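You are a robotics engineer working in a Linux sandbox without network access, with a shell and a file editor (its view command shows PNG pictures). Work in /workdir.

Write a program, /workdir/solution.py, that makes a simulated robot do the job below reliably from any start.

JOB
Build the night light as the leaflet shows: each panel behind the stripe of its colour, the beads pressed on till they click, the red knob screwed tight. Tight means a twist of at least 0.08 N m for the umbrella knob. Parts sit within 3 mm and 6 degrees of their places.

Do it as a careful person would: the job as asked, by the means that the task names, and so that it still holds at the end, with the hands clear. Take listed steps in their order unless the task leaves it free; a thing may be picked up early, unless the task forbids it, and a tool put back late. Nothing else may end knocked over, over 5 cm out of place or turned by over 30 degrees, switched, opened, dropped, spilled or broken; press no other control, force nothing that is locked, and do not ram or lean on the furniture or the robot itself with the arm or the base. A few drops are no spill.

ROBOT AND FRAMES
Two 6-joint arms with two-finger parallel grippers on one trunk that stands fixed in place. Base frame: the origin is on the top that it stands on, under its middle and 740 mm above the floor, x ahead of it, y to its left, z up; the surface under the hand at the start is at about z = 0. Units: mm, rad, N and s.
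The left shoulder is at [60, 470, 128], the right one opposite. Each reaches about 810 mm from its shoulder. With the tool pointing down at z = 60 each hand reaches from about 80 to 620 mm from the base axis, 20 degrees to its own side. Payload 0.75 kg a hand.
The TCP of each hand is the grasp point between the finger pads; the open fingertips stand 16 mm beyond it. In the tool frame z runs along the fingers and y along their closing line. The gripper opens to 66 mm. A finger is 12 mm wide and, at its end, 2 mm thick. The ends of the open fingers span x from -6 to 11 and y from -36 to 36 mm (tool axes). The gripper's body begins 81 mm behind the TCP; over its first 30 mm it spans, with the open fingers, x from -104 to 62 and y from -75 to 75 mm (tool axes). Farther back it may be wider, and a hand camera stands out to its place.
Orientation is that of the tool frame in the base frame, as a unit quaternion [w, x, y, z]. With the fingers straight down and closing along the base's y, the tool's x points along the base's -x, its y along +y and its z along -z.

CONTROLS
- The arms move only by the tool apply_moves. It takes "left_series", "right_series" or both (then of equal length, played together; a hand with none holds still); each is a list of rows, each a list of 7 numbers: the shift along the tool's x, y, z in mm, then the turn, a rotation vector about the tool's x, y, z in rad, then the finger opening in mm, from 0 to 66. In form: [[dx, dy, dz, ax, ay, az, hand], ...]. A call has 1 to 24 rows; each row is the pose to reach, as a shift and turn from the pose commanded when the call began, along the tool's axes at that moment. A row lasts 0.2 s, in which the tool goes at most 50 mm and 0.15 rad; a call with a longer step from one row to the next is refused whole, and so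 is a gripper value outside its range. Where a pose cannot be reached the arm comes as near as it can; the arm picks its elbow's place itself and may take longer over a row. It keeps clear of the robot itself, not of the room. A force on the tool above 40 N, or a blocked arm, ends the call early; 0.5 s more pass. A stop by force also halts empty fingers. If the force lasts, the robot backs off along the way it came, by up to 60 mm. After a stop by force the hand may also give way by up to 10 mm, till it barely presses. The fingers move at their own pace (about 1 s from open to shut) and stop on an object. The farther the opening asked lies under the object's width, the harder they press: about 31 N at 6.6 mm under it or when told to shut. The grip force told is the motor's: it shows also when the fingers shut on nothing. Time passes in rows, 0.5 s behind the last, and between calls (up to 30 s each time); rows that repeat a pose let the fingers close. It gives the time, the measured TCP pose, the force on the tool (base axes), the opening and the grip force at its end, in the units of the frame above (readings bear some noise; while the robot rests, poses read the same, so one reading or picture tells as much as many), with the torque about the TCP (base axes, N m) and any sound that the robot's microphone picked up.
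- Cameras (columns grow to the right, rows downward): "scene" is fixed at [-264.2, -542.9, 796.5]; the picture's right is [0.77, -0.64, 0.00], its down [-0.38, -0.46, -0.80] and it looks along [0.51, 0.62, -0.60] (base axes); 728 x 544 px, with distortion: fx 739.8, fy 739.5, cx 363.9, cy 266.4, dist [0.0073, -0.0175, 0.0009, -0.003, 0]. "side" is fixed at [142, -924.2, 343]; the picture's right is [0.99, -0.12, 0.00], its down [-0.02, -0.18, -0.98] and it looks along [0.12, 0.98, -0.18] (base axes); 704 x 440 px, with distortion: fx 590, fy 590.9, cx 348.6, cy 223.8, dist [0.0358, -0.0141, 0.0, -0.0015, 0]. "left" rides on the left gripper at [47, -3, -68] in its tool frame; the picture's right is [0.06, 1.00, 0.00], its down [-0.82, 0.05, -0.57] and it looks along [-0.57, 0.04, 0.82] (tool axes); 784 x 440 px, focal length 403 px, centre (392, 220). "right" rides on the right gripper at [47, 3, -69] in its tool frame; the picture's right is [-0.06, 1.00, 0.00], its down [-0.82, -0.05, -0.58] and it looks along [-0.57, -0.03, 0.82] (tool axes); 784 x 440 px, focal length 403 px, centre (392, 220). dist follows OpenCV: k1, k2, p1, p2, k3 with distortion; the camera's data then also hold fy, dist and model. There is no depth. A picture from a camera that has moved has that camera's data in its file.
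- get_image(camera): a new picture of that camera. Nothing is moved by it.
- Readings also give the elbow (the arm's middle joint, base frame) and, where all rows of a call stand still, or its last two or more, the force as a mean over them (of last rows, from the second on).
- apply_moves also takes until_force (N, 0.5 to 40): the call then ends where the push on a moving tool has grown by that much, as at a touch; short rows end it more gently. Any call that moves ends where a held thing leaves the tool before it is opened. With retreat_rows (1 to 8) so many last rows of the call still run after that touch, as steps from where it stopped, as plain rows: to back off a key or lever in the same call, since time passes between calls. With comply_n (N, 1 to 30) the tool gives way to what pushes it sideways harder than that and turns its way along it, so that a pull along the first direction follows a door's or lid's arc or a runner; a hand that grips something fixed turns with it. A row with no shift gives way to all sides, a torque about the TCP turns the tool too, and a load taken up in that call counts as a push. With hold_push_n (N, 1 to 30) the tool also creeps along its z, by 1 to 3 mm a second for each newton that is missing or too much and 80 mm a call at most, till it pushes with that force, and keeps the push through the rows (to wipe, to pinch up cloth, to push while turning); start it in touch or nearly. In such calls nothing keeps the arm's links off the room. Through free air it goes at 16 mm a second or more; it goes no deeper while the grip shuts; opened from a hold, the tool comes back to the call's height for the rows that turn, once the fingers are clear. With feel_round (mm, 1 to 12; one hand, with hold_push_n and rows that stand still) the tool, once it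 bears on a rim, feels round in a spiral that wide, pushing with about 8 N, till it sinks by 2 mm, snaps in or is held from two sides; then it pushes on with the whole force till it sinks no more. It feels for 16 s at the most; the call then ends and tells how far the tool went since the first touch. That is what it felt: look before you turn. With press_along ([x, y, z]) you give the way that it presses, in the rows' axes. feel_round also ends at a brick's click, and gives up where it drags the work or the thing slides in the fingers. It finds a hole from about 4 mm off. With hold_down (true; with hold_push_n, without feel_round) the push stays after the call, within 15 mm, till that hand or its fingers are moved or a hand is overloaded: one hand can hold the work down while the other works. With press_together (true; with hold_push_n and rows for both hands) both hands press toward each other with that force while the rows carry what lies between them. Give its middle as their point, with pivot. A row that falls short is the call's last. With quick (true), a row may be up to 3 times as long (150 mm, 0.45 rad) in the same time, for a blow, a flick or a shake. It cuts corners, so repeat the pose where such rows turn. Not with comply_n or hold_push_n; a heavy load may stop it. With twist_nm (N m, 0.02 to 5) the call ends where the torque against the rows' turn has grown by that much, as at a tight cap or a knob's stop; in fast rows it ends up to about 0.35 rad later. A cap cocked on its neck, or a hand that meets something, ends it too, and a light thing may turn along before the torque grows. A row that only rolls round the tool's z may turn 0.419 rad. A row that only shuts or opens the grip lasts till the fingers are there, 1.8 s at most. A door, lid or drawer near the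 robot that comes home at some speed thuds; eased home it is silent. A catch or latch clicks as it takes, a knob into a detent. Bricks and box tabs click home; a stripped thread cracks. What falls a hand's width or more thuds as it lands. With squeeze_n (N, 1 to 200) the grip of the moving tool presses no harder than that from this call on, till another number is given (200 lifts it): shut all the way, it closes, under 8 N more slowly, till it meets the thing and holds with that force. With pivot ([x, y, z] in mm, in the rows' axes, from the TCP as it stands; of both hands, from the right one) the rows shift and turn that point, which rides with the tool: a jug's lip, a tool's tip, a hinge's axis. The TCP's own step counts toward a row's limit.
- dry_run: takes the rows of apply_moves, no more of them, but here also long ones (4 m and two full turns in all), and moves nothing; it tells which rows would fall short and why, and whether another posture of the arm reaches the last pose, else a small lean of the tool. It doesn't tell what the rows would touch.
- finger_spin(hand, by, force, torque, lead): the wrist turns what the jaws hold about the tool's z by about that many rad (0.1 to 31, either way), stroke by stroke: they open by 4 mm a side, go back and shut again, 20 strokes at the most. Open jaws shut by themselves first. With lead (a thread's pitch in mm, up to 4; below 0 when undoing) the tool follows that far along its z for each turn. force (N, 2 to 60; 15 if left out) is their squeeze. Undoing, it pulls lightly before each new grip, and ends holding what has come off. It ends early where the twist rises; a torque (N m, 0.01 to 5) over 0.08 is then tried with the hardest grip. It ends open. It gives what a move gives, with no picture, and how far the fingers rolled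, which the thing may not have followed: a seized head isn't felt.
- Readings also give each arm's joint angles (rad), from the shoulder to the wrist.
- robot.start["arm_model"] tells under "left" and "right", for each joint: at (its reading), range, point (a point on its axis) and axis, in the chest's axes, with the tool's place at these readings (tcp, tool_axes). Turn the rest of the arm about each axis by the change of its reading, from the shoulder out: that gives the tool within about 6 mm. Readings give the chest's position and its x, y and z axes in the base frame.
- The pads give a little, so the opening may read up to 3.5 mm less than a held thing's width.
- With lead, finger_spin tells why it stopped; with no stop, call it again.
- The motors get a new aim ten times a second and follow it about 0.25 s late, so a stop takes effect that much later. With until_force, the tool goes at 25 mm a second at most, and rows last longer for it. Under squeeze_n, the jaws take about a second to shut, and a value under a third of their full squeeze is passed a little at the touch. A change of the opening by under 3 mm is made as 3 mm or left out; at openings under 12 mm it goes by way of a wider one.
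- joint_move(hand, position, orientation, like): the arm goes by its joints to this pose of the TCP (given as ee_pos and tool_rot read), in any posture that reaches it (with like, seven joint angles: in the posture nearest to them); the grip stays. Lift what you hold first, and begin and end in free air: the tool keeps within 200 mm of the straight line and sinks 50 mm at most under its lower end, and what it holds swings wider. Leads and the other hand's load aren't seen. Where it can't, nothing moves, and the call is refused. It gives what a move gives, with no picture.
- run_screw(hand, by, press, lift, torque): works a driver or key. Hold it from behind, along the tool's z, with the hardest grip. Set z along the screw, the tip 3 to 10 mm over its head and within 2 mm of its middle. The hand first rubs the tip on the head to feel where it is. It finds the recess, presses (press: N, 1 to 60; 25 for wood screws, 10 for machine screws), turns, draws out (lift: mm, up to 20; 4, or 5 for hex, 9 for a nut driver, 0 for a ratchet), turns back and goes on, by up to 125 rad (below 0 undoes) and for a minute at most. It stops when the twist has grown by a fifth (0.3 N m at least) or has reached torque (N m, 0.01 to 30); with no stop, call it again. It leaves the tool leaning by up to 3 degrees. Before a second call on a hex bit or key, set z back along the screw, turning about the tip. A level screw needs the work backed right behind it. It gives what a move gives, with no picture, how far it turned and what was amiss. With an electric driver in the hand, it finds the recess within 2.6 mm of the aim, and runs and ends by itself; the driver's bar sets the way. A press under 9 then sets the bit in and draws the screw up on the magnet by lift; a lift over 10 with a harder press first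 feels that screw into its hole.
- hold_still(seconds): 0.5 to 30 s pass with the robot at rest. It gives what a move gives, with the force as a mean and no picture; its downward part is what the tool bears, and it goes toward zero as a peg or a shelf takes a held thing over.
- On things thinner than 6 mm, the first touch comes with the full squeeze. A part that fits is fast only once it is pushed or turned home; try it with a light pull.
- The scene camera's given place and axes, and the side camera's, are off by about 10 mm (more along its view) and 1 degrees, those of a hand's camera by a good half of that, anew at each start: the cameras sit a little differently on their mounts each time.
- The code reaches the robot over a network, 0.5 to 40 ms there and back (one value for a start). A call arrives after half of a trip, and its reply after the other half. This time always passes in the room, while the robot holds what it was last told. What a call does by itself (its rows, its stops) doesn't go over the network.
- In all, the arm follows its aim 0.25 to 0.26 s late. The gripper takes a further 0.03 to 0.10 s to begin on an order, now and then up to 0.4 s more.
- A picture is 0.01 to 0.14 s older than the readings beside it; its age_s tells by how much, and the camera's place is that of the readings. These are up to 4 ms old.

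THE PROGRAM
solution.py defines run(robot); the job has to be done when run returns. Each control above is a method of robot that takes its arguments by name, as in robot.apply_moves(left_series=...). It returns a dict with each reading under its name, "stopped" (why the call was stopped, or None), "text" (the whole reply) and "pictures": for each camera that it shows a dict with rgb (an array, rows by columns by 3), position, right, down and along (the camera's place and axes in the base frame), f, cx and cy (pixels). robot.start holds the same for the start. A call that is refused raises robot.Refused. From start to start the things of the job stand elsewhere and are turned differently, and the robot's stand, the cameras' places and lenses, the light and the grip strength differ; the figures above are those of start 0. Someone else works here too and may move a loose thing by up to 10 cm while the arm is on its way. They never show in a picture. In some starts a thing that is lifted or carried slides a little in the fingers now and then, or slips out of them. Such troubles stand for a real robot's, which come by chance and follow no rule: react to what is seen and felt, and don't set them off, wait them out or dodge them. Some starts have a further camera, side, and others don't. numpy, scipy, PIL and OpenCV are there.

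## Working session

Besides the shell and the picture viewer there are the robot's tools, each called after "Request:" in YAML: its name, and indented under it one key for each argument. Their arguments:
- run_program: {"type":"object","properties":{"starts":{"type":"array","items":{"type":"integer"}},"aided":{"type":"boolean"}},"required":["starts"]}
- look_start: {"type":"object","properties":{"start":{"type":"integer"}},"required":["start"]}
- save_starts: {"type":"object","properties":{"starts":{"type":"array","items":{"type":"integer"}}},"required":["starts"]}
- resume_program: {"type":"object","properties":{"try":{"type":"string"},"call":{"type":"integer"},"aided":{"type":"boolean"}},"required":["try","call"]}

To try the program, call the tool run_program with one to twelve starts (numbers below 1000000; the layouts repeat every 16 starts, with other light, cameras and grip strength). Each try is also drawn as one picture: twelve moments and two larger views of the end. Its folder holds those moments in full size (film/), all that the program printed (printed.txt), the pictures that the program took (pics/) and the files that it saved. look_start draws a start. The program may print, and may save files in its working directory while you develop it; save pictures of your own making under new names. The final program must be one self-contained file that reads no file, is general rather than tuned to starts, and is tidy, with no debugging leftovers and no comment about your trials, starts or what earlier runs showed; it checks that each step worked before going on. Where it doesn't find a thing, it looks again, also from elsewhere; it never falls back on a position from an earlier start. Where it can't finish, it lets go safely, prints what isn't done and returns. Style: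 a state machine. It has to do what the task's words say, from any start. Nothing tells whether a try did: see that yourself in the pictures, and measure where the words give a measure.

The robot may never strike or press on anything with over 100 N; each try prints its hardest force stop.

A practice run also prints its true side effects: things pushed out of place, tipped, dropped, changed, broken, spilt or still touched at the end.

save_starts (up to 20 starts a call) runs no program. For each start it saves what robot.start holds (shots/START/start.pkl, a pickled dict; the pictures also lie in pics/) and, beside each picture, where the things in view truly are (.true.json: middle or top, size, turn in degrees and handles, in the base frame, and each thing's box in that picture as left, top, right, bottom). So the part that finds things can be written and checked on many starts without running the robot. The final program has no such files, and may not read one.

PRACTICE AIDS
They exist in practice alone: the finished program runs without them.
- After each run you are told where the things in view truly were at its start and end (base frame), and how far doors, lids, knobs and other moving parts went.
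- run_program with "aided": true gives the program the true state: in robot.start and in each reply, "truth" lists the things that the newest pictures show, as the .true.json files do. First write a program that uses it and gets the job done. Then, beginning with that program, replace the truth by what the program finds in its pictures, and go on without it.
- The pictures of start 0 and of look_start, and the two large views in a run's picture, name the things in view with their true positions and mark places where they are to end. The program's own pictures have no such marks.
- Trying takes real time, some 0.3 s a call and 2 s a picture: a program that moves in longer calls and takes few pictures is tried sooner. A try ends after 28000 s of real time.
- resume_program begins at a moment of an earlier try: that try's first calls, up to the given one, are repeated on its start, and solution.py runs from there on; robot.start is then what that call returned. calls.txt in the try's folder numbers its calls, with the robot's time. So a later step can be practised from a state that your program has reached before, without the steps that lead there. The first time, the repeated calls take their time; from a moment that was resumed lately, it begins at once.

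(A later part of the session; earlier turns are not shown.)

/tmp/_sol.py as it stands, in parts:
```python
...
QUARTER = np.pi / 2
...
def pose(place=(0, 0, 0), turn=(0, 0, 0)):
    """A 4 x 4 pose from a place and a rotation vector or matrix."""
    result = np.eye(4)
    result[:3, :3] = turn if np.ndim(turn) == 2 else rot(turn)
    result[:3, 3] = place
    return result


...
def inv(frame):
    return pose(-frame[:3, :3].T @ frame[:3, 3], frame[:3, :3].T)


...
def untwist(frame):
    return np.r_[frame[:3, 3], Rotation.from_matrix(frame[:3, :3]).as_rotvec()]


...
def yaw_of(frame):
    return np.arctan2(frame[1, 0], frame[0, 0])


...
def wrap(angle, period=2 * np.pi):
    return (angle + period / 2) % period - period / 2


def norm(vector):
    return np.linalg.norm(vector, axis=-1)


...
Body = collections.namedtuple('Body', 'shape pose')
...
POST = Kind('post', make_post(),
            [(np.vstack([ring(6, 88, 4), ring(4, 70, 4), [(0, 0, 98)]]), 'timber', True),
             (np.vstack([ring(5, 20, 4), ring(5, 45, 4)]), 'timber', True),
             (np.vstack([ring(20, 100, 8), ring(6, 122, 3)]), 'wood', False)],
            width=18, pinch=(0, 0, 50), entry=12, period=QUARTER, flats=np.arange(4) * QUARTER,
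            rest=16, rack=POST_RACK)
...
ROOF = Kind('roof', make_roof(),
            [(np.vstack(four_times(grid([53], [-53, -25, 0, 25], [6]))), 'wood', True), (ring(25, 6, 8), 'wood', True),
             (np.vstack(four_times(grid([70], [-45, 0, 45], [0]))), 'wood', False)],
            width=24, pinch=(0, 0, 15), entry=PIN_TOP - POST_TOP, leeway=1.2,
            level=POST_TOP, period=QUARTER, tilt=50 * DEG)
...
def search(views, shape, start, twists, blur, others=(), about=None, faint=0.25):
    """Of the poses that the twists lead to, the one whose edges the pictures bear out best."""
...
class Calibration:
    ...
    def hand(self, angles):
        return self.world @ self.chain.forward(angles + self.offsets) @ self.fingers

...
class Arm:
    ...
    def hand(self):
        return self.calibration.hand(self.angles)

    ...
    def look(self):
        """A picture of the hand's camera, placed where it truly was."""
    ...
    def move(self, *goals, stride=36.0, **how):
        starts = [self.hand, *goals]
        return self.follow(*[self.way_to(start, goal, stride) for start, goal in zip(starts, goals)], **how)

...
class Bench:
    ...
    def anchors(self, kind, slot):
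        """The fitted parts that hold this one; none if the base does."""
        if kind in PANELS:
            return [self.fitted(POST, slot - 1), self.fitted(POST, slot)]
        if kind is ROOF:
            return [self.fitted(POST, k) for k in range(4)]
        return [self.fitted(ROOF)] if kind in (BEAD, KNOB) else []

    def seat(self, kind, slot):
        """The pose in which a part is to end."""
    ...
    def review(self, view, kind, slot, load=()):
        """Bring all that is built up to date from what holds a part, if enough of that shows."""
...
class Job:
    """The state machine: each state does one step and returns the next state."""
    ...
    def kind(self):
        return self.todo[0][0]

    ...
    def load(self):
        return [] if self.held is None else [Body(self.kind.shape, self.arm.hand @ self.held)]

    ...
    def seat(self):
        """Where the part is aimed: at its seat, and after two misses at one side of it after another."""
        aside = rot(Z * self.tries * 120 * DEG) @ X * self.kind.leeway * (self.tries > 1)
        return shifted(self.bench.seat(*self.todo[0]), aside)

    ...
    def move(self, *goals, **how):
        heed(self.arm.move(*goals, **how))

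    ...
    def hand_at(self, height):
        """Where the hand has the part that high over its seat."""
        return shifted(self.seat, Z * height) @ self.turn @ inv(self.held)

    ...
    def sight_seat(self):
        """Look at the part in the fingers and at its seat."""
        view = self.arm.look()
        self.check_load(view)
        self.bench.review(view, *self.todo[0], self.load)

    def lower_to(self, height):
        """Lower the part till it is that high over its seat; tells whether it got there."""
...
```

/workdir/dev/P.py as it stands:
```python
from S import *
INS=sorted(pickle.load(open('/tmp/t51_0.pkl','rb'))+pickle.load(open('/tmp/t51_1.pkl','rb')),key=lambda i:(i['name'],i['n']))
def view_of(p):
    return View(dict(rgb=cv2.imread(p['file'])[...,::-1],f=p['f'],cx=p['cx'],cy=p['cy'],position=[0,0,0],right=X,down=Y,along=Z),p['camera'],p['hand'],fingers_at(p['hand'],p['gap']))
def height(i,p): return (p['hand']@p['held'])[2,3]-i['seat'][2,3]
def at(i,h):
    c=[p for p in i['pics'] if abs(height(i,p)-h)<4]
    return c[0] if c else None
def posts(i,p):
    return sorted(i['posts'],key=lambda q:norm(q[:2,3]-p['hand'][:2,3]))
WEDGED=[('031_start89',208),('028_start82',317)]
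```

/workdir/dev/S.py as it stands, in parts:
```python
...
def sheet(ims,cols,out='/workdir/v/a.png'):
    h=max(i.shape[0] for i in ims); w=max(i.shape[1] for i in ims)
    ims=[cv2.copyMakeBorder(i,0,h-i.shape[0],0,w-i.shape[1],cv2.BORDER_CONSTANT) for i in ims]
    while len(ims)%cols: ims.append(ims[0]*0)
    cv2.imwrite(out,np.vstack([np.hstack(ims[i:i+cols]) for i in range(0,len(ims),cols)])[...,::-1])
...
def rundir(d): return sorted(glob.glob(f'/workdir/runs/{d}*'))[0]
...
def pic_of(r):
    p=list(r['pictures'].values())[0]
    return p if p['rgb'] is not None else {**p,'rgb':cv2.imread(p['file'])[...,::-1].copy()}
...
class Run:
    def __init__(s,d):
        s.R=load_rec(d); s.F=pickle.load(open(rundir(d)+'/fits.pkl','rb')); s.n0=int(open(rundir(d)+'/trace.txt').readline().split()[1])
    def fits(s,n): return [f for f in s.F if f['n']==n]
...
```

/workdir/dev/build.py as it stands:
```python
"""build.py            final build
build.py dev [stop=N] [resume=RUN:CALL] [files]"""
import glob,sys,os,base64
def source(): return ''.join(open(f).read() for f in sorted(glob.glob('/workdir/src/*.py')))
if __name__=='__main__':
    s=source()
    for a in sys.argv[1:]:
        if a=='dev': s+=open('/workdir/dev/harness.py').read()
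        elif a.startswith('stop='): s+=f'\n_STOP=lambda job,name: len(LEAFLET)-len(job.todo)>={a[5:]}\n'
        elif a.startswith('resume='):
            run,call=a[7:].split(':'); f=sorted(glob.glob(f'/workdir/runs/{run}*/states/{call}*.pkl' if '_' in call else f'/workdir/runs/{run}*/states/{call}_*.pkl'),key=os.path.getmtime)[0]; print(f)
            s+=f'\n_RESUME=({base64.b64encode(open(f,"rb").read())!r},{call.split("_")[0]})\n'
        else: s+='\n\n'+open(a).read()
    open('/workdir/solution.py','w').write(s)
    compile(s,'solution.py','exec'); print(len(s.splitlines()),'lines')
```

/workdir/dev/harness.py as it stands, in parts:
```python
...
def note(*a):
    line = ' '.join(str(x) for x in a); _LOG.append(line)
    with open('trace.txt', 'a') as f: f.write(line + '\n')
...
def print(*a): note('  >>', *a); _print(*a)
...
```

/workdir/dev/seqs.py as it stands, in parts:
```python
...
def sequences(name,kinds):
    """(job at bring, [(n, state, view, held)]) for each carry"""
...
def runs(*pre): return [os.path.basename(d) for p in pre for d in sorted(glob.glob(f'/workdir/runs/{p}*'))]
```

View /workdir/v/a.png

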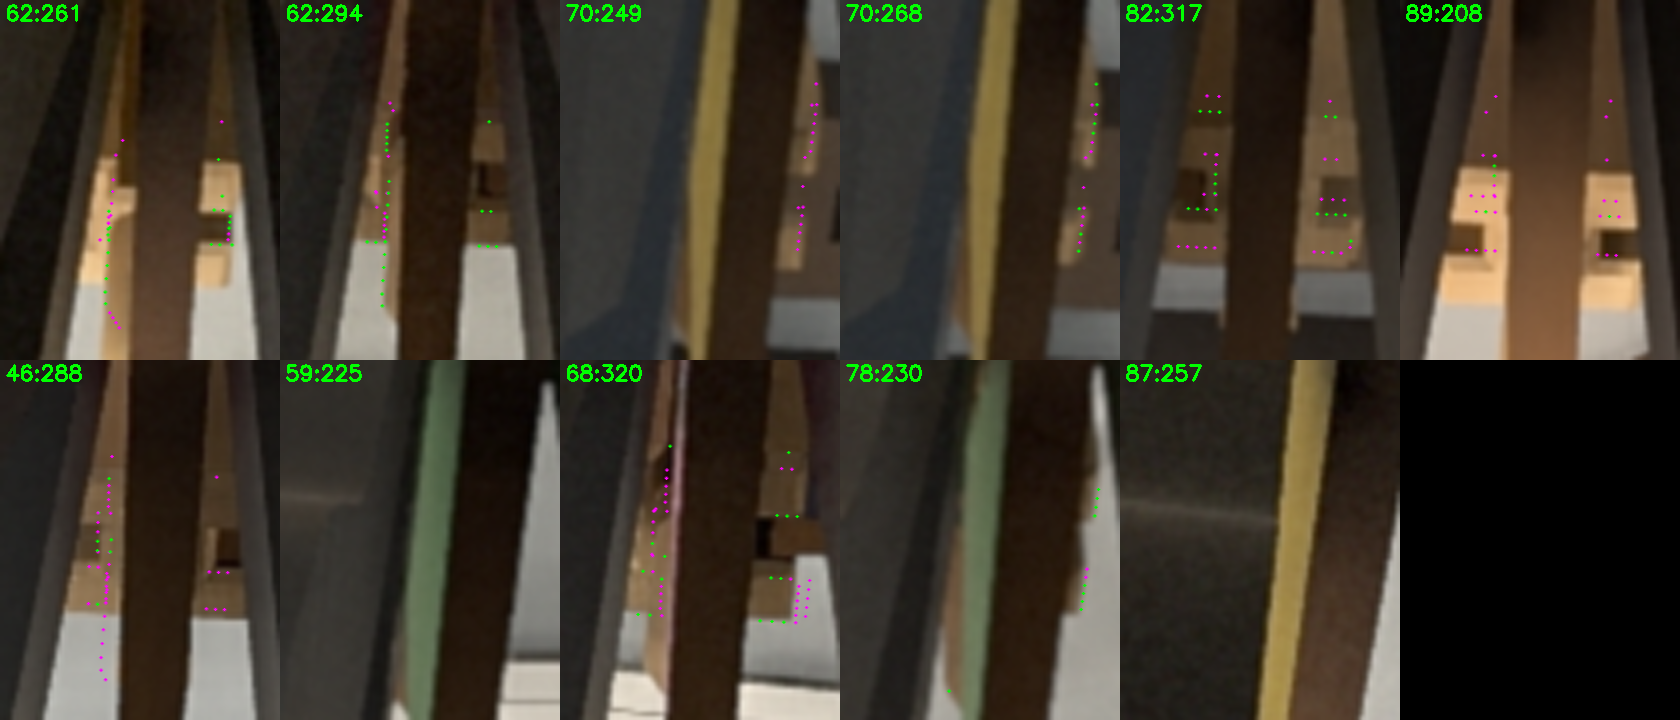

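```bash
cd /workdir/dev; cat > x1.py <<'EOF'
def _insert(self):
    arm=self.arm; seat=self.seat
    near=min((p.pose[:3,3] for p in self.bench.anchors(*self.todo[0])),key=lambda q:norm(q[:2]-arm.hand[:2,3]))
    def at(h,far=0,both=0):
        return pose(near+seat[:3,1]*both)@pose(turn=Z*far/78)@pose(-near)@self.hand_at(h)
    for far,both in ((2.2,0),(-2.2,0),(0,2.2),(0,-2.2),(3.2,0),(0,0)):
        note('#### far',far,'both',both)
        self.move(at(98,far,both),stride=6); self.move(at(92.5,far,both),stride=3)
        self.move(at(86,far,both),stride=4); self.move(at(80,far,both),stride=4)
        self.move(at(55,far,both),stride=4); v=arm.look(); note('#### before',v.n)
        self.move(at(80,far,both),stride=4); self.move(at(80),stride=1.5)
        self.move(at(80,0,2.5),at(80,0,-2.5),at(80),stride=1.5)
        self.move(at(55),stride=4); v=arm.look(); note('#### after',v.n)
        self.move(at(98),stride=6); self.sight_seat()
    return None
Job.insert=_insert; _insert.__name__='insert'
EOF
python3 build.py dev resume=031_start89:208_insert x1.py
```

```text
/workdir/runs/031_start89/states/208_insert.pkl
2073 lines
```

Request:
resume_program:
  try: "runs/031_start89"
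  call: 208

```text
start 89: the program ran to its end; ended at 333 s after 78 calls; force stops 0; side effects: light blue is still touched; picture: runs/032_start89/film.png
truly, at the start (base frame, mm): battery light middle [232.0, 54.0, 21.0], turned -83.0 degrees; corner post middle [222.0, 315.0, 64.0], turned -90.0 degrees; corner post middle [274.0, 315.0, 64.0], turned -90.0 degrees; corner post middle [326.0, 315.0, 64.0], turned -90.0 degrees; corner post middle [378.0, 315.0, 64.0], turned -90.0 degrees; side panel middle [321.0, 410.0, 48.0], turned -90.0 degrees; side panel middle [237.0, 410.0, 48.0], turned -90.0 degrees; side panel middle [363.0, 410.0, 48.0], turned -90.0 degrees; side panel middle [279.0, 410.0, 48.0], turned -90.0 degrees; roof plate middle [376.0, -70.0, 15.0], turned 37.0 degrees; cap bead middle [110.0, 193.0, 9.0], turned 155.0 degrees; cap bead middle [167.0, 225.0, 9.0], turned -86.0 degrees; cap bead middle [198.0, 262.0, 9.0], turned -104.0 degrees; cap bead middle [185.0, 110.0, 9.0], turned -64.0 degrees; umbrella knob middle [141.0, 42.0, 18.0], turned -126.0 degrees; long divider middle [300.0, -188.0, 14.0], turned 0.0 degrees
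truly, at the end (base frame, mm): battery light middle [301.0, 186.0, 26.0], turned -51.0 degrees; corner post middle [341.0, 282.0, 26.0], turned 91.0 degrees; corner post middle [258.0, 227.0, 66.0], turned -90.0 degrees; corner post middle [259.0, 143.0, 66.0], turned -90.0 degrees; corner post middle [343.0, 144.0, 66.0], turned -90.0 degrees; side panel middle [344.0, 203.0, 154.0], turned 90.0 degrees; side panel middle [237.0, 410.0, 48.0], turned -90.0 degrees; side panel middle [363.0, 410.0, 48.0], turned -90.0 degrees; side panel middle [279.0, 410.0, 48.0], turned -90.0 degrees; roof plate middle [376.0, -70.0, 15.0], turned 37.0 degrees; cap bead middle [110.0, 193.0, 9.0], turned 155.0 degrees; cap bead middle [167.0, 225.0, 9.0], turned -86.0 degrees; cap bead middle [198.0, 262.0, 9.0], turned -104.0 degrees; cap bead middle [185.0, 110.0, 9.0], turned -64.0 degrees; umbrella knob middle [141.0, 42.0, 18.0], turned -126.0 degrees; night light base middle [300.0, 185.0, 9.0], turned -90.0 degrees
left 10 calls 286 sim 332.8 real 101
```

```bash
cd /workdir/dev; grep -v "fit#" ../runs/032_start89/trace.txt | cut -c1-170 | head -90; python3 - <<'EOF'
from S import *
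import re
r=Run('032_start89'); N=[int(l.split()[2]) for l in open(rundir('032_start89')+'/trace.txt') if l.startswith(('#### before','#### after'))]
ims=[]
for n in N:
    im=pic_of(r.R[n-r.n0][2])['rgb']; im=cv2.resize(im[:330,315:435],None,fx=2.3,fy=2.3,interpolation=cv2.INTER_CUBIC); cv2.putText(im,str(n),(5,20),0,.7,(0,255,0),2); ims.append(im)
sheet(ims,6)
EOF
```

```text
== 208 t=241 real=0 insert blue panel 0
#### far 2.2 both 0
  move#209 _insert x1 to [336.8 198.3 194.6] err [-0.42  0.47 -1.83  0.09  0.11 -0.2 ] F [ 0.5  0.5 -3.2] gap 2.8 off [ 0.57  0.61 96.15]
  move#210 _insert x2 to [336.8 198.3 189.1] err [ 0.59 -0.22 -0.45  0.01  0.02  0.11] F [ 0.6 -0.9  2.8] gap 2.8 off [ 1.77 -0.18 92.05]
  move#211 _insert x2 to [336.8 198.3 182.6] err [ 0.4  -0.01 -0.86 -0.07 -0.06  0.09] F [ 2.1 -2.4  2.5] gap 2.8 off [ 1.69 -0.08 85.15]
  move#212 _insert x2 to [336.8 198.3 176.6] err [-0.17  0.42  0.45  0.1  -0.22  0.08] F [0.5 0.3 2.1] gap 2.8 off [ 1.34  0.58 80.43]
  move#213 _insert x7 to [336.8 198.3 151.6] err [ 0.36  0.07  0.14  0.09 -0.21  0.18] F [0.4 0.3 1.7] gap 2.8 off [ 1.89  0.22 55.13]
#### before 214
  move#215 _insert x7 to [336.8 198.3 176.6] err [ 0.02  0.12 -0.04  0.09 -0.06  0.08] F [ 1.9 -0.7 -3.8] gap 2.8 off [ 1.31  0.27 79.94]
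  move#216 _insert x1 to [335.9 198.3 176.6] err [ 0.73 -0.38  0.92 -0.16 -0.11 -0.01] F [ 4.7 -3.5  0.7] gap 2.8 off [ 0.88 -0.6  80.96]
  move#217 _insert x9 to [335.9 198.3 176.6] err [ 0.92  0.02 -0.36 -0.08 -0.02 -0.09] F [ 4.8 -5.4 -0.2] gap 2.8 off [ 0.93 -0.09 79.66]
  move#218 _insert x7 to [335.9 198.3 151.6] err [ 0.26  0.48  0.04 -0.01 -0.09 -0.16] F [ 1.3 -0.2  2.5] gap 2.8 off [ 0.36  0.47 55.04]
#### after 219
  move#220 _insert x8 to [335.9 198.3 194.6] err [ 0.   -0.02  0.24 -0.08 -0.03 -0.12] F [ 0.1 -1.7 -3. ] gap 2.8 off [ 0.02 -0.12 98.26]
#### far -2.2 both 0
  move#222 _insert x1 to [335.7 197.9 194.4] err [ 0.29  0.44  0.72 -0.   -0.07  0.06] F [ 2.6 -2.9 -0.3] gap 2.8 off [-0.81  0.43 98.72]
  move#223 _insert x3 to [335.7 197.9 188.9] err [ 0.51  0.37 -0.46  0.16 -0.06  0.04] F [0.8 0.2 2.1] gap 2.8 off [-0.59  0.58 92.  ]
  move#224 _insert x2 to [335.7 197.9 182.4] err [ 0.72  0.38  0.34  0.16 -0.06  0.03] F [ 1.  -0.4  2.1] gap 2.8 off [-0.39  0.59 86.31]
  move#225 _insert x2 to [335.7 197.9 176.4] err [ 0.43  0.4  -0.36  0.15 -0.06  0.01] F [0.9 1.1 2.2] gap 2.8 off [-0.68  0.61 79.6 ]
  move#226 _insert x7 to [335.7 197.9 151.4] err [ 0.87 -0.25 -0.47  0.14 -0.05 -0.06] F [ 1.5 -0.4  2.2] gap 2.8 off [-0.28 -0.05 54.5 ]
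#### before 227
  move#228 _insert x7 to [335.7 197.9 176.4] err [-0.07 -0.    0.23  0.07  0.02 -0.07] F [ 0.1 -0.5 -3.5] gap 2.8 off [-1.31  0.09 80.22]
  move#229 _insert x1 to [336.6 197.9 176.4] err [ 0.49 -1.03  1.88 -0.24 -0.18 -0.23] F [-2.6  2.3  0.5] gap 2.8 off [ 0.68 -1.36 81.93]
  move#230 _insert x9 to [336.6 197.9 176.4] err [-0.11  0.08  0.42  0.   -0.09 -0.07] F [ 5.6 -5.3  1. ] gap 2.8 off [ 0.01  0.08 80.42]
  move#231 _insert x7 to [336.6 197.9 151.4] err [ 0.52  0.13  0.01 -0.01 -0.09  0.19] F [-0.1  0.2  1.9] gap 2.8 off [ 0.68  0.12 55.02]
#### after 232
  move#233 _insert x8 to [336.6 197.9 194.4] err [ 0.36 -0.06 -0.15  0.16  0.07 -0.02] F [ 1.2 -1.5 -3.8] gap 2.8 off [ 0.26  0.16 97.81]
#### far 0 both 2.2
  move#235 _insert x1 to [334.1 197.8 194.4] err [ 0.81  0.05  0.52 -0.15  0.07  0.03] F [ 5.5 -5.1  0.8] gap 2.8 off [-1.48 -0.18 98.55]
  move#236 _insert x3 to [334.1 197.8 188.9] err [ 0.04  0.78 -0.35  0.1  -0.01  0.02] F [0.4 0.2 2.2] gap 2.8 off [-2.15  0.89 92.12]
  move#237 _insert x2 to [334.1 197.8 182.4] err [ 0.57 -1.61  4.26 -0.29 -0.43 -0.07] F [ 2.2 -2.8 13.2] gap 2.8 off [-1.05 -2.04 90.33]
  move#238 _insert x3 to [334.1 197.8 176.4] err [-0.2  -4.01  8.14 -1.01 -0.86 -0.42] F [ 2.6 -5.2 16.7] gap 2.9 off [-1.32 -5.43 88.38]
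  move#239 _insert x9 to [334.1 197.8 151.4] err [-1.06 -3.65  5.55 -0.94 -0.77 -0.33] F [ 0.7 -2.7 11.2] gap 2.9 off [-2.29 -4.98 60.78]
#### before 240
  move#241 _insert x5 to [334.1 197.8 176.4] err [-1.22 -0.59 -0.31 -0.23 -0.18 -0.1 ] F [ 0.8 -0.8 -3.2] gap 2.8 off [-3.19 -0.92 79.74]
  move#242 _insert x3 to [336.3 197.8 176.4] err [-0.96 -0.22 -0.15  0.08  0.16 -0.1 ] F [-4.4  3.8 -0.4] gap 2.8 off [-1.2  -0.1  79.83]
  move#243 _insert x8 to [336.3 197.8 176.4] err [-0.27  0.07 -0.24  0.08  0.17 -0.1 ] F [ 4.3 -4.7  2.4] gap 2.8 off [-0.52  0.19 79.74]
  move#244 _insert x7 to [336.3 197.8 151.4] err [-0.71 -0.37 -1.08  0.   -0.08 -0.  ] F [ 0.9 -0.4  3.2] gap 2.8 off [-0.61 -0.36 53.92]
#### after 245
  move#246 _insert x8 to [336.3 197.8 194.4] err [-0.    0.02  0.03 -0.07 -0.01  0.03] F [ 0.8 -0.3 -3. ] gap 2.8 off [ 0.01 -0.07 98.04]
#### far 0 both -2.2
  move#248 _insert x1 to [338.8 199.1 193.9] err [ 0.12  0.71 -0.86  0.04  0.02  0.16] F [-4.1  3.6 -2.4] gap 2.8 off [ 2.33  0.8  97.13]
  move#249 _insert x2 to [338.8 199.1 188.4] err [ 0.52  1.03 -1.32  0.28  0.28 -0.01] F [ 0.1 -1.   2. ] gap 2.8 off [ 2.34  1.43 91.12]
  move#250 _insert x2 to [338.8 199.1 181.9] err [ 0.43  0.74  0.47  0.2   0.19 -0.03] F [ 5.6 -4.1  1.7] gap 2.8 off [ 2.36  1.03 86.42]
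  move#251 _insert x2 to [338.8 199.1 175.9] err [ 0.24  1.05 -1.36  0.04  0.03 -0.05] F [ 2.5 -1.5  1.3] gap 2.8 off [ 2.39  1.13 78.63]
  move#252 _insert x6 to [338.8 199.1 150.9] err [ 0.3   0.62 -1.56  0.2  -0.12 -0.11] F [ 0.1 -0.4  2.3] gap 2.8 off [ 2.64  0.91 53.4 ]
#### before 253
  move#254 _insert x7 to [338.8 199.1 175.9] err [ 0.36 -0.14 -0.15  0.12  0.11 -0.05] F [ 1.7 -1.6 -3.2] gap 2.8 off [ 2.4   0.04 79.82]
  move#255 _insert x2 to [336.6 199.1 175.9] err [ 0.58  0.39 -0.16  0.12  0.1  -0.05] F [ 5.  -5.9  0.9] gap 2.8 off [ 0.42  0.56 79.82]
  move#256 _insert x9 to [336.6 199.1 175.9] err [ 0.48  0.7  -0.15  0.2   0.02 -0.04] F [ 5.6 -5.7  1.3] gap 2.8 off [ 0.44  0.97 79.8 ]
  move#257 _insert x7 to [336.6 199.1 150.9] err [ 0.14 -0.13 -0.56  0.28 -0.05 -0.11] F [ 0.8 -0.2  3.3] gap 2.8 off [ 0.19  0.25 54.38]
#### after 258
  move#259 _insert x8 to [336.6 199.1 193.9] err [-0.33  0.06 -0.44  0.29  0.1   0.  ] F [ 0.9 -0.6 -2. ] gap 2.8 off [-0.46  0.46 97.5 ]
#### far 3.2 both 0
  move#261 _insert x1 to [337.8 199.4 194. ] err [-0.32 -0.33 -0.85  0.08  0.19  0.01] F [-3.9  2.4 -1.5] gap 2.8 off [ 1.11 -0.13 97.13]
  move#262 _insert x2 to [337.8 199.4 188.5] err [-0.52  0.48  0.26  0.16  0.28 -0.  ] F [ 5.5 -4.8  1.7] gap 2.8 off [ 0.79  0.78 92.73]
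  move#263 _insert x2 to [337.8 199.4 182. ] err [-0.09  0.61 -1.32  0.33  0.13 -0.1 ] F [ 0.9 -1.1  1.8] gap 2.8 off [ 1.4   1.14 84.6 ]
  move#264 _insert x2 to [337.8 199.4 176. ] err [ 0.2   0.31  0.44  0.09  0.04 -0.03] F [ 2.  -1.7  2.4] gap 2.8 off [ 1.83  0.51 80.42]
  move#265 _insert x7 to [337.8 199.4 151. ] err [-0.55  0.87 -1.26  0.16 -0.03  0.06] F [ 0.8 -0.6  2.1] gap 2.8 off [ 1.2   1.18 53.71]
#### before 266
  move#267 _insert x7 to [337.8 199.4 176. ] err [ 0.41 -0.29  0.14  0.09  0.04 -0.03] F [ 0.   0.2 -3.5] gap 2.8 off [ 2.04 -0.08 80.12]
  move#268 _insert x2 to [336.7 199.3 176. ] err [ 0.86  0.07  0.11 -0.09 -0.08  0.12] F [ 4.8 -4.2 -0.5] gap 2.8 off [ 1.   -0.06 80.13]
  move#269 _insert x9 to [336.7 199.3 176. ] err [ 1.25  0.77 -0.17  0.07 -0.08  0.13] F [ 5.8 -5.4  0.8] gap 2.8 off [ 1.39  0.86 79.82]
  move#270 _insert x7 to [336.7 199.3 151. ] err [-0.47  0.45 -1.26  0.22 -0.07  0.06] F [ 0.2 -0.2  2. ] gap 2.8 off [-0.36  0.75 53.69]
#### after 271
  move#272 _insert x8 to [336.7 199.3 194. ] err [-0.36  0.53 -0.06  0.07  0.08  0.01] F [-0.5 -0.6 -3. ] gap 2.8 off [-0.47  0.62 97.93]
#### far 0 both 0
  move#274 _insert x2 to [336.9 199.6 190.2] err [ 0.21 -0.01 -0.03  0.1  -0.14  0.2 ] F [ 5.1 -4.5  2. ] gap 2.8 off [ 0.44  0.12 97.95]
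  move#275 _insert x2 to [336.9 199.6 184.7] err [-0.3   0.1  -2.69  0.16  0.28  0.24] F [-2.9  2.5 -0.4] gap 2.8 off [-0.6   0.3  89.77]
  move#276 _insert x1 to [336.9 199.6 178.2] err [-0.2   0.1  -0.31  0.07  0.19 -0.09] F [ 5.6 -4.9  1.1] gap 2.8 off [-0.48  0.19 85.68]
  move#277 _insert x2 to [336.9 199.6 172.2] err [ 0.4   0.01 -1.1   0.15  0.12 -0.1 ] F [-0.1 -0.8  1.7] gap 2.8 off [ 0.22  0.21 78.86]
  move#278 _insert x6 to [336.9 199.6 147.2] err [ 0.41  0.44 -0.51  0.15 -0.02  0.08] F [ 0.5 -0.8  1.9] gap 2.8 off [ 0.46  0.63 54.46]
#### before 279
  move#280 _insert x7 to [336.9 199.6 172.2] err [-0.1  -0.19 -0.11  0.07  0.2  -0.03] F [ 1.  -0.5 -3.4] gap 2.8 off [-0.36 -0.09 79.88]
  move#281 _insert x1 to [336.9 199.6 172.2] err [-0.3   0.2   0.05 -0.16 -0.05  0.06] F [ 5.4 -4.8  1.6] gap 2.8 off [-0.22 -0.02 80.09]
  move#282 _insert x8 to [336.9 199.6 172.2] err [ 0.39  0.3  -0.83 -0.09  0.03  0.06] F [ 4.9 -4.6  0.3] gap 2.8 off [ 0.35  0.18 79.19]
  move#283 _insert x7 to [336.9 199.6 147.2] err [ 0.29  0.63 -0.01  0.06  0.06  0.16] F [-0.4  0.5  2.8] gap 2.8 off [ 0.26  0.71 54.97]
#### after 284
  move#285 _insert x8 to [336.9 199.6 190.2] err [0.71 0.19 0.   0.25 0.03 0.28] F [ 0.5 -0.2 -2.6] gap 2.8 off [ 0.73  0.52 97.95]
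  >> left 10 calls 286 sim 332.8 real 101
```

View /workdir/v/a.png

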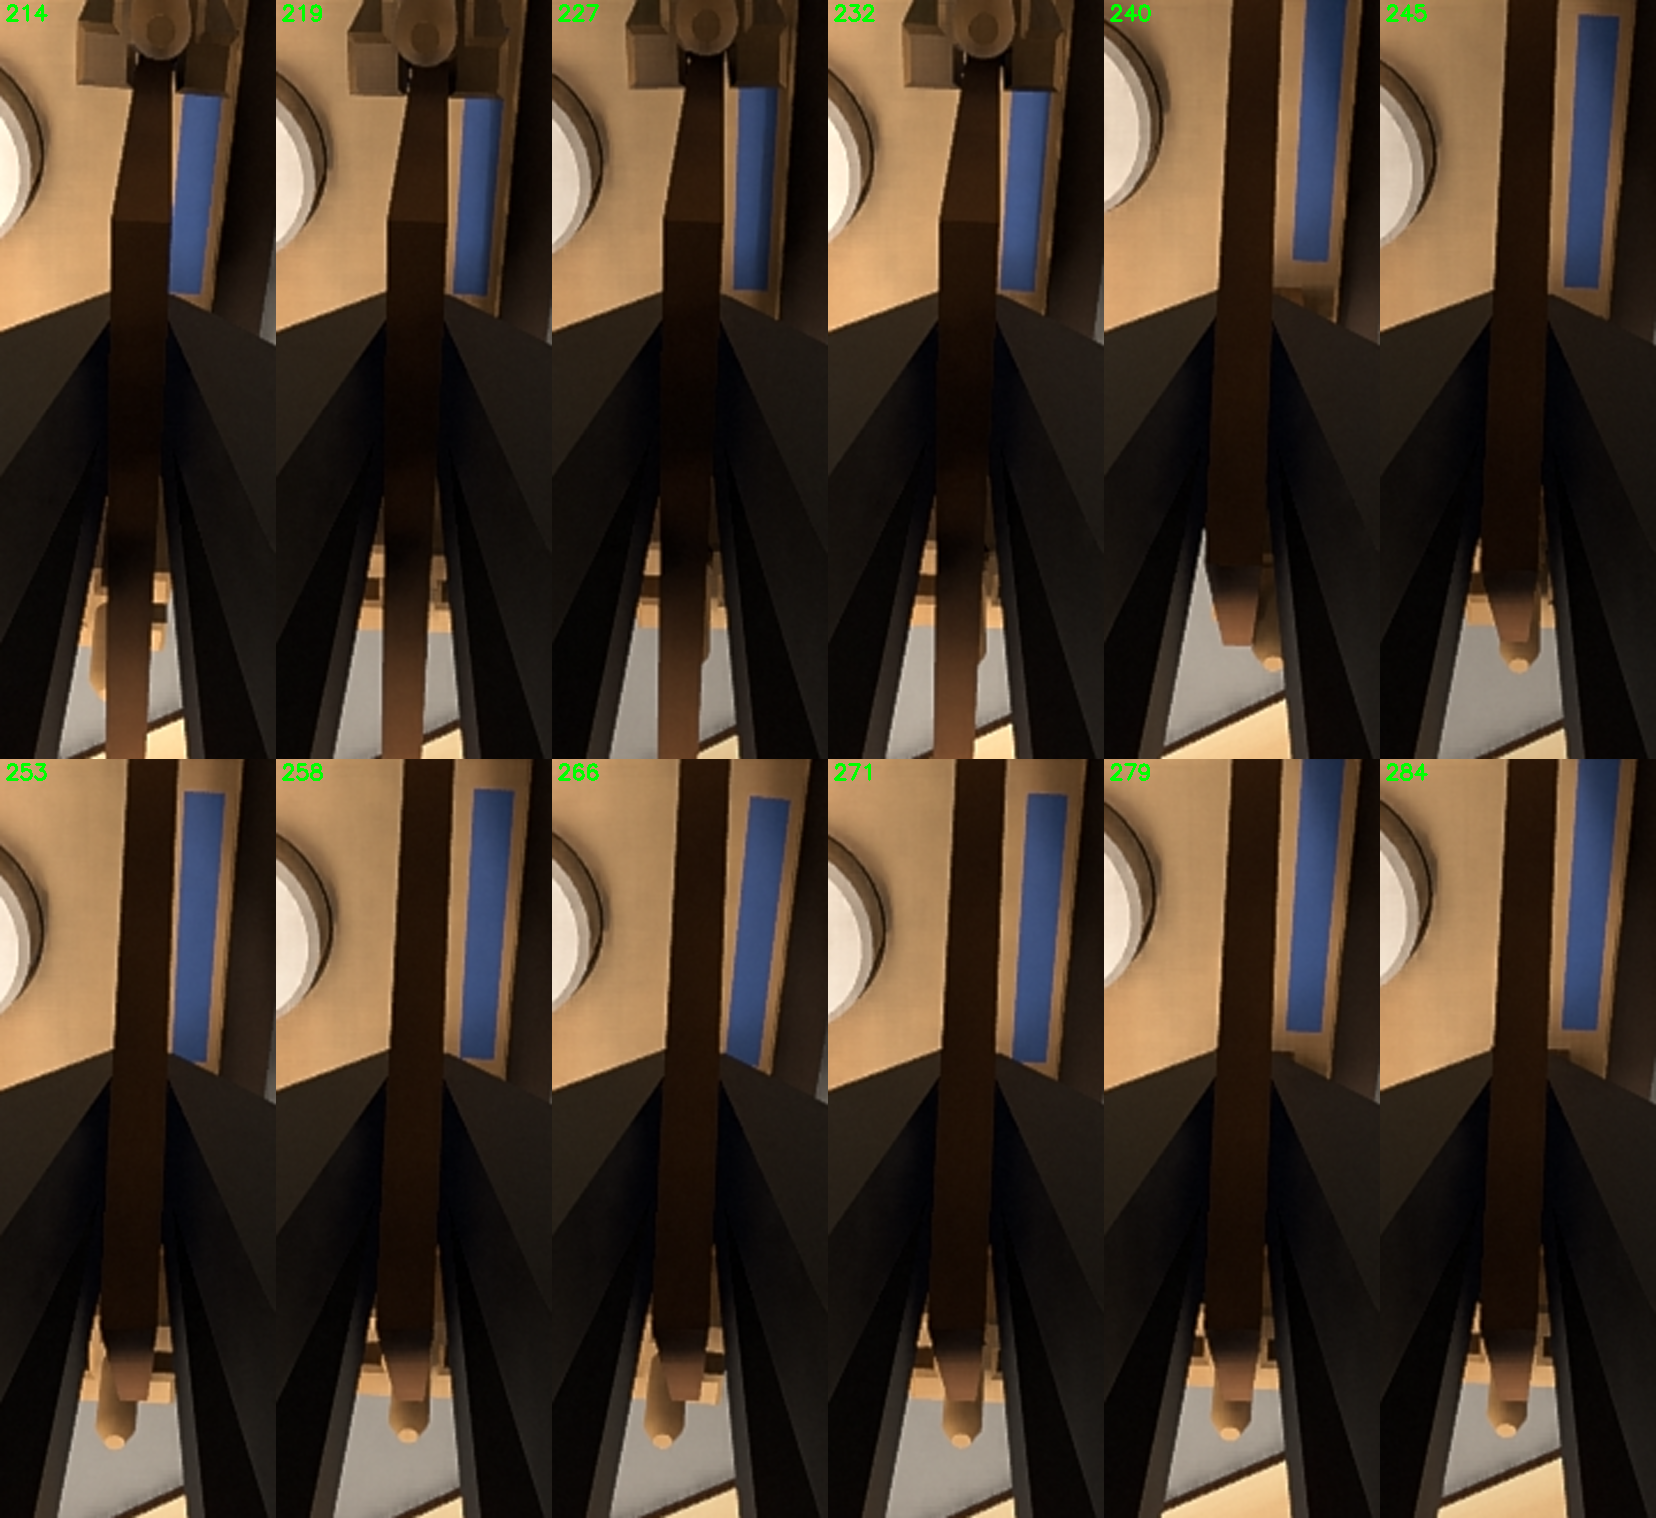

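```bash
cd /workdir/dev; cat > t53.py <<'EOF'
from P import *
import re
rows=[]
for i in INS:
    if i['name']=='031_start89' and i['n']>208: continue
    L=open(rundir(i['name'])+'/trace.txt').read().splitlines()
    k=next(k for k,l in enumerate(L) if l.startswith(f"== {i['n']} ") and ' insert ' in l); M=[]
    for m in L[k+1:]:
        if m.startswith('== '): break
        q=re.search(r'lower_to(\d*) x.*F \[(.*?)\].*off \[(.*?)\]',m)
        if q: M.append((q[1],np.array(q[2].split(),float),np.array(q[3].split(),float)))
    last=[m for m in M if m[2][2]<30]
    if not last: continue
    o=i['seat'][:3,:3].T@last[0][2]
    rows.append((i['name'],i['n'],i['slot'],o,last[0][1][2],[ (i['seat'][:3,:3].T@m[2]).round(1) for m in last[1:]],i['next']))
A=np.array([np.r_[r[3],r[4]] for r in rows]); print(len(A),A.mean(0),A.std(0),np.percentile(A[:,2],[50,90,97]))
for r in sorted(rows,key=lambda r:-r[3][2])[:25]: print(*r)
print()
for r in sorted(rows,key=lambda r:-norm(r[3][:2]))[:12]: print(*r)
EOF
python3 t53.py
```

```text
194 [0.09 0.04 0.51 8.15] [0.95 0.77 0.87 2.56] [0.37 0.97 2.22]
025_start70 287 2 [4.81 2.83 6.13] 17.0 [array([3.6, 1.1, 2.2])] inspect
025_start67 308 3 [-0.95 -3.17  5.88] 17.2 [] recover
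025_start70 249 2 [2.88 1.82 4.83] 16.9 [array([2.6, 2. , 4. ])] line_up
025_start70 268 2 [1.44 2.15 4.3 ] 16.8 [array([1.4, 1.6, 3.2])] line_up
031_start89 208 0 [ 1.58 -2.51  3.54] 9.4 [array([ 1.4, -2.2,  1.1])] inspect
025_start62 261 2 [-1.05  0.5   2.61] 14.1 [array([-1.2,  0.6,  1.5])] inspect
025_start62 294 3 [ 1.17 -1.44  2.11] 5.9 [array([ 0.5, -1. , -0.1])] inspect
028_start82 317 2 [0.94 1.61 1.76] 11.4 [array([1. , 0.1, 1.7])] line_up
028_start82 341 2 [1.63 1.23 1.46] 10.2 [array([0.2, 0.6, 1.1])] inspect
028_start80 257 1 [-0.54  1.55  1.37] 11.4 [] inspect
031_start87 290 3 [ 0.4  -0.81  1.31] 11.4 [array([ 0.7, -1.3,  1.3])] inspect
031_start93 272 2 [0.47 1.55 1.26] 9.8 [array([0.6, 0.8, 1.2])] inspect
024_start52 282 2 [3.27 0.84 1.25] 10.0 [array([1.9, 1.9, 0.8])] inspect
028_start74 205 0 [-1.01 -1.    1.13] 7.6 [] inspect
025_start61 268 2 [0.09 0.66 1.09] 11.0 [] inspect
025_start72 252 2 [0.32 0.96 1.09] 7.8 [] inspect
024_start52 324 3 [ 0.58 -1.18  1.05] 11.0 [] inspect
024_start59 256 2 [0.41 1.71 1.02] 13.7 [] inspect
031_start87 257 2 [0.58 0.52 1.01] 11.7 [array([0.6, 1. , 1.5])] inspect
025_start68 320 3 [3.78 1.51 0.98] 4.6 [] inspect
024_start47 261 2 [0.55 0.7  0.96] 5.8 [] inspect
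024_start56 212 0 [-0.53 -0.86  0.96] 9.7 [] inspect
028_start80 290 2 [0.28 1.45 0.94] 12.9 [] inspect
031_start85 261 2 [-0.22  0.14  0.94] 7.9 [array([-0.2,  0.7,  0.9])] inspect
025_start61 237 1 [-0.72  0.85  0.91] 9.1 [] inspect

025_start70 287 2 [4.81 2.83 6.13] 17.0 [array([3.6, 1.1, 2.2])] inspect
025_start68 252 1 [-4.01 -0.75  0.77] 4.2 [] inspect
025_start68 320 3 [3.78 1.51 0.98] 4.6 [] inspect
025_start70 249 2 [2.88 1.82 4.83] 16.9 [array([2.6, 2. , 4. ])] line_up
024_start52 282 2 [3.27 0.84 1.25] 10.0 [array([1.9, 1.9, 0.8])] inspect
025_start67 308 3 [-0.95 -3.17  5.88] 17.2 [] recover
031_start89 208 0 [ 1.58 -2.51  3.54] 9.4 [array([ 1.4, -2.2,  1.1])] inspect
025_start70 268 2 [1.44 2.15 4.3 ] 16.8 [array([1.4, 1.6, 3.2])] line_up
024_start55 272 2 [2.48 0.08 0.27] 7.0 [] inspect
024_start54 262 2 [2.39 0.32 0.62] 3.3 [] inspect
028_start81 305 3 [ 2.26  0.77 -0.42] 2.6 [] inspect
024_start58 209 0 [-2.37  0.28  0.12] 3.4 [] inspect
```

```bash
cd /workdir/dev; export OMP_NUM_THREADS=1 OPENBLAS_NUM_THREADS=1; cat > t54.py <<'EOF'
from S import *
import re,os
# all pushes while lowering: kind, shortfall before and after
for d in sorted(sum([glob.glob('/workdir/runs/'+a+'*') for a in ('024','025','028','031')],[])):
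    name=os.path.basename(d); prev=None
    for l in open(d+'/trace.txt'):
        if l.startswith('== '): st=l.split(); prev=None
        q=re.search(r'move#(\d+) lower_to(\d*) x.*err \[(.*?)\] F \[(.*?)\].*off \[(.*?)\]',l)
        if q:
            cur=np.array(q[5].split(),float)
            if q[2] and 'panel' in st and not (name=='031_start89' and int(q[1])>225): print(name,q[1],st[5],prev,cur,q[4])
            prev=cur
EOF
python3 t54.py
cat > t55.py <<'EOF'
from seqs import *
half=int(sys.argv[1]); res=[]
for name in runs('028','031')[half::2]:
    for job,seq,end in sequences(name,['panel','roof']):
        if name=='031_start89' and seq[0][0]>220: continue
        row=[]
        for mode in (0,1):
            b=copy.copy(job.bench); b.parts=[copy.copy(p) for p in b.parts]
            if mode:
                for p in b.parts:
                    if p.kind is POST: p.pose=b.seat(POST,p.slot)@pose(turn=Z*(wrap(yaw_of(p.pose)-yaw_of(b.plate),QUARTER) if mode==1 else 0))
            F=[]; plain=fit
            def fit(*a,**k): F.append(plain(*a,**k)); return F[-1]
            sh=[]
            for n,st,v,held in seq:
                if held is None or st=='insert': continue
                b.review(v,*job.todo[0],[Body(job.kind.shape,v.hand@held)]); sh.append(max(F[-1].share,F[-2].share))
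            fit=plain
            row.append((np.mean(sh),b.seat(*job.todo[0])))
        d=untwist(inv(row[0][1])@row[1][1]); res.append((job.kind is ROOF,row[0][0],row[1][0],*d[:2],d[5]*36))
pickle.dump(res,open(f'/tmp/t55_{half}.pkl','wb'))
EOF
time (python3 t55.py 0 & python3 t55.py 1; wait); python3 - <<'EOF'
import pickle,numpy as np
R=np.array(pickle.load(open('/tmp/t55_0.pkl','rb'))+pickle.load(open('/tmp/t55_1.pkl','rb')),float)
for k in (0,1):
    A=R[R[:,0]==k]; print(len(A),A.mean(0).round(3),A.std(0).round(3),(A[:,2]>A[:,1]).mean())
EOF
```

```text
024_start47 268 yellow [-0.41 -0.09 70.65] [-1.55  2.11 67.22]  0.5 -1.5  3.2
024_start52 293 yellow [ 0.84 -3.27  1.25] [ 1.86 -1.87  0.8 ] -3.   4.5  6.7
024_start53 244 green [ 0.38  0.17 80.49] [ 0.26  1.78 77.5 ] 0.6 0.1 2.9
024_start53 248 green [ 1.51 -0.33 71.47] [-0.32  0.54 67.81]  0.8 -0.5  2.6
024_start53 290 yellow [ 0.68 -0.86 71.14] [-0.05  0.68 67.69]  1.  -0.5  2. 
024_start56 215 blue [ 0.43  0.37 87.07] [-0.2   1.49 81.63] -0.3  0.9 -0.1
024_start56 325 pink [ 0.11  0.39 41.34] [-1.93  1.18 36.23] -0.5 -0.8  2.6
024_start57 275 yellow [ 0.4  -0.47  0.9 ] [ 0.67 -0.73  0.73] -1.1  2.9 13.5
024_start58 212 blue [ 1.13 -0.52 86.64] [-0.31  0.43 82.39]  0.7 -0.3  2. 
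024_start58 254 green [ 0.88 -2.11 88.32] [-1.08 -1.48 85.22] -3.3  3.4  0.9
024_start58 314 yellow [ 0.63 -0.59 90.06] [ 1.37 -0.88 87.54]  0.5 -0.7 11.6
024_start58 336 yellow [-1.79 -0.49 41.24] [-1.03  0.08 36.76]  0.6 -0.6  2.4
025_start62 272 yellow [0.5  1.05 2.61] [0.56 1.22 1.51] -2.   3.5 16.7
025_start62 305 pink [ 1.17 -1.44  2.11] [ 0.46 -0.98 -0.13] 1.4 0.2 9.9
025_start63 246 blue [ 0.14 -0.84 90.75] [ 0.75 -0.07 84.91] -0.5  1.5  5.3
025_start63 268 blue [-0.86  0.59 86.84] [-0.69  0.82 82.73]  0.3 -0.3  2. 
025_start63 301 green [ 0.73 -0.69 86.65] [-0.62 -0.26 82.3 ] 0.4 0.6 1.5
025_start63 307 green [-0.5  -0.85 71.91] [-1.12  0.53 67.84] -0.2 -0.7  2.4
025_start63 311 green [ 0.88 -0.06 41.29] [-0.47  1.36 37.71]  1.  -0.6  2. 
025_start63 347 yellow [ 0.23 -0.43 40.88] [-0.7   1.02 37.08] -0.3  0.3  1.7
025_start66 238 green [ 1.11 -0.64 87.08] [-0.92  1.28 83.49] -0.1  0.4  1.1
025_start66 285 yellow [ 0.27 -0.5   0.85] [ 0.55 -0.9   1.11]  1.1 -1.4  9.9
025_start67 202 blue [-0.02  0.21 80.45] [-0.65  1.57 76.66]  0.3 -0.8  2.1
025_start70 260 yellow [ 1.91 -2.82  4.83] [ 2.1  -2.54  4.02] -1.9  3.3 18.9
025_start70 279 yellow [ 2.2  -1.36  4.3 ] [ 1.61 -1.39  3.21] -0.2  0.4 18.4
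025_start70 298 yellow [ 3.05 -4.67  6.13] [ 1.3  -3.5   2.16]  0.8 -3.1 16.3
028_start73 206 blue [-0.06 -0.04 86.97] [-0.32  0.7  81.38] -1.9  1.1  1. 
028_start73 304 pink [-0.31 -0.53 87.88] [-1.69  1.01 81.35] -1.2  0.1 -0.1
028_start75 214 blue [-0.02 -0.15 41.14] [-1.43  1.52 36.24]  1.1 -0.6  3.5
028_start75 291 yellow [ 0.3   0.58 87.6 ] [-0.42  1.9  81.56] -1.   1.2  0.3
028_start75 324 pink [ 0.93 -0.47 86.44] [-0.13  0.62 80.93] -0.1  0.3  2.2
028_start75 330 pink [ 0.78 -0.57 71.36] [-0.91  1.69 66.01]  0.6 -0.4  1.7
028_start80 222 blue [-0.8  -0.82 71.85] [-1.4  -0.34 67.38]  0.5 -1.   2. 
028_start80 266 green [ 0.57  1.71 40.71] [-0.91  0.47 39.21]  1.9 -1.7  3.3
028_start82 228 blue [ 0.23 -0.72 40.45] [-1.46  0.2  37.23] -0.5 -0.9  2.5
028_start82 263 green [ 0.03 -0.17 81.45] [-1.27  1.29 76.55] -0.6 -0.4  1.9
028_start82 303 yellow [ 2.53 -2.46 90.08] [ 1.44 -0.9  89.9 ]  1.6 -0.2 15.9
028_start82 324 yellow [-0.63 -0.34 70.33] [-0.67  1.51 67.3 ]  0.7 -0.5  2.5
028_start82 330 yellow [ 1.61 -0.94  1.76] [ 0.15 -0.96  1.73]  1.2 -3.4  8.4
028_start82 352 yellow [ 1.24 -1.62  1.46] [ 0.57 -0.16  1.08]  2.4 -3.3  8.1
028_start82 390 yellow [-0.41  0.28 80.58] [-1.12  1.34 76.26]  0.5 -1.2  2.6
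028_start82 427 pink [ 0.44 -0.33 86.45] [-1.21  2.02 82.14]  0.1 -0.4  2.3
028_start83 202 blue [ 0.14  0.14 80.45] [-0.83  1.58 76.08] -4.7  4.9 -3. 
028_start83 210 blue [ 1.11 -0.44  0.75] [ 1.41 -0.34  0.54]  0.9 -0.6 16.5
028_start83 239 green [ 0.43 -0.06 81.03] [-1.12  1.49 77.33]  0.7 -0.3  1.9
028_start84 278 yellow [ 0.07 -0.03 40.74] [-1.13  0.99 37.36]  0.5 -1.8  2.9
031_start85 272 yellow [0.14 0.22 0.94] [0.71 0.19 0.88]  0.7 -0.1 15.6
031_start86 264 yellow [-0.21  0.03  0.65] [ 0.41 -0.35  0.77]  0.8  0.4 15.3
031_start87 235 green [ 0.22 -0.31  0.88] [ 0.54 -0.78  0.84] -0.3 -1.2 15. 
031_start87 268 yellow [ 0.52 -0.58  1.01] [ 1.04 -0.6   1.46]  0.5 -0.6 17.2
031_start87 301 pink [ 0.4  -0.81  1.31] [ 0.71 -1.33  1.27]  2.4 -2.2 15.6
031_start88 241 green [0.03 0.14 0.74] [ 0.27 -0.75  1.16] -0.7  0.  17.5
031_start89 219 blue [2.49 1.61 3.54] [2.18 1.42 1.14] -1.7  2.4 12.6
031_start91 245 green [-0.08  0.31 70.79] [-1.22  1.34 66.71] -0.4 -0.1  2. 
031_start91 251 green [0.47 0.07 0.8 ] [ 0.75 -0.6   1.16] -1.5  1.2 16.6
031_start91 290 yellow [0.48 0.56 0.52] [1.11 0.29 0.94] -0.5  1.1 17.4
031_start91 326 pink [ 0.12 -0.82  0.6 ] [ 0.06 -0.82  0.93] -0.2  0.2 11.9
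031_start92 253 green [-0.28 -0.54  0.16] [-0.02 -0.59  0.55] -1.8  0.4 12.6
031_start92 323 pink [-0.18  0.08  0.76] [ 0.17 -0.66  1.01] -0.7 -0.9 15.3
031_start93 283 yellow [ 1.56 -0.44  1.26] [ 0.86 -0.56  1.17]  1.  -0.5 16. 
031_start93 319 pink [ 0.34 -0.2   0.7 ] [ 0.57 -0.41  0.83]  0.3  0.1 11.5
031_start94 316 pink [-0.25 -0.21  0.67] [ 0.11 -0.75  1.  ]  0.5 -1.5 15.5
031_start95 240 green [ 0.65 -0.49 71.15] [-0.08  0.37 67.82] -0.4 -0.3  1.9
031_start95 246 green [-0.28 -0.16  0.61] [ 0.   -0.97  1.12] -1.6  1.2 14.2
031_start95 285 yellow [ 0.75 -0.08  0.69] [ 1.26 -0.35  0.59] -0.5  1.4 14.9
031_start95 318 pink [-0.11 -0.85  0.48] [ 0.33 -1.54  0.98] -1.8 -0.9 14.5
031_start96 256 green [ 0.06 -0.12  0.55] [ 0.51 -0.88  1.14] -2.4  0.7 16.4Traceback (most recent call last):
  File "/workdir/dev/t55.py", line 17, in <module>
    b.review(v,*job.todo[0],[Body(job.kind.shape,v.hand@held)]); sh.append(max(F[-1].share,F[-2].share))
                                                                               ~^^^^
IndexError: list index out of range
Traceback (most recent call last):
  File "/workdir/dev/t55.py", line 17, in <module>
    b.review(v,*job.todo[0],[Body(job.kind.shape,v.hand@held)]); sh.append(max(F[-1].share,F[-2].share))
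                                                                               ~^^^^
IndexError: list index out of range

real	0m0.901s
user	0m1.639s
sys	0m0.120s
Traceback (most recent call last):
  File "<stdin>", line 2, in <module>
FileNotFoundError: [Errno 2] No such file or directory: '/tmp/t55_0.pkl'
```

```bash
cd /workdir/dev; export OMP_NUM_THREADS=1 OPENBLAS_NUM_THREADS=1; sed -i 's/^from seqs import \*/from seqs import *\nimport S/; s/F=\[\]; plain=fit/F=[]; plain=S.fit/; s/def fit(\*a,\*\*k): F.append(plain(\*a,\*\*k)); return F\[-1\]/def fit2(*a,**k): F.append(plain(*a,**k)); return F[-1]\n            S.fit=fit2/; s/^            fit=plain/            S.fit=plain/' t55.py
time (python3 t55.py 0 & python3 t55.py 1; wait); python3 - <<'EOF'
import pickle,numpy as np
R=np.array(pickle.load(open('/tmp/t55_0.pkl','rb'))+pickle.load(open('/tmp/t55_1.pkl','rb')),float)
for k in (0,1):
    A=R[R[:,0]==k]; print(len(A),A.mean(0).round(3),A.std(0).round(3),(A[:,2]>A[:,1]).mean())
EOF
```

```text
94 [ 0.     0.9    0.904 -0.002 -0.013 -0.012] [0.    0.045 0.046 0.192 0.107 0.093] 0.6170212765957447
23 [ 1.     0.     0.    -0.179 -0.009 -0.035] [0.    0.    0.    0.13  0.094 0.055] 0.0
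real	0m59.286s
user	1m52.531s
sys	0m1.265s
```

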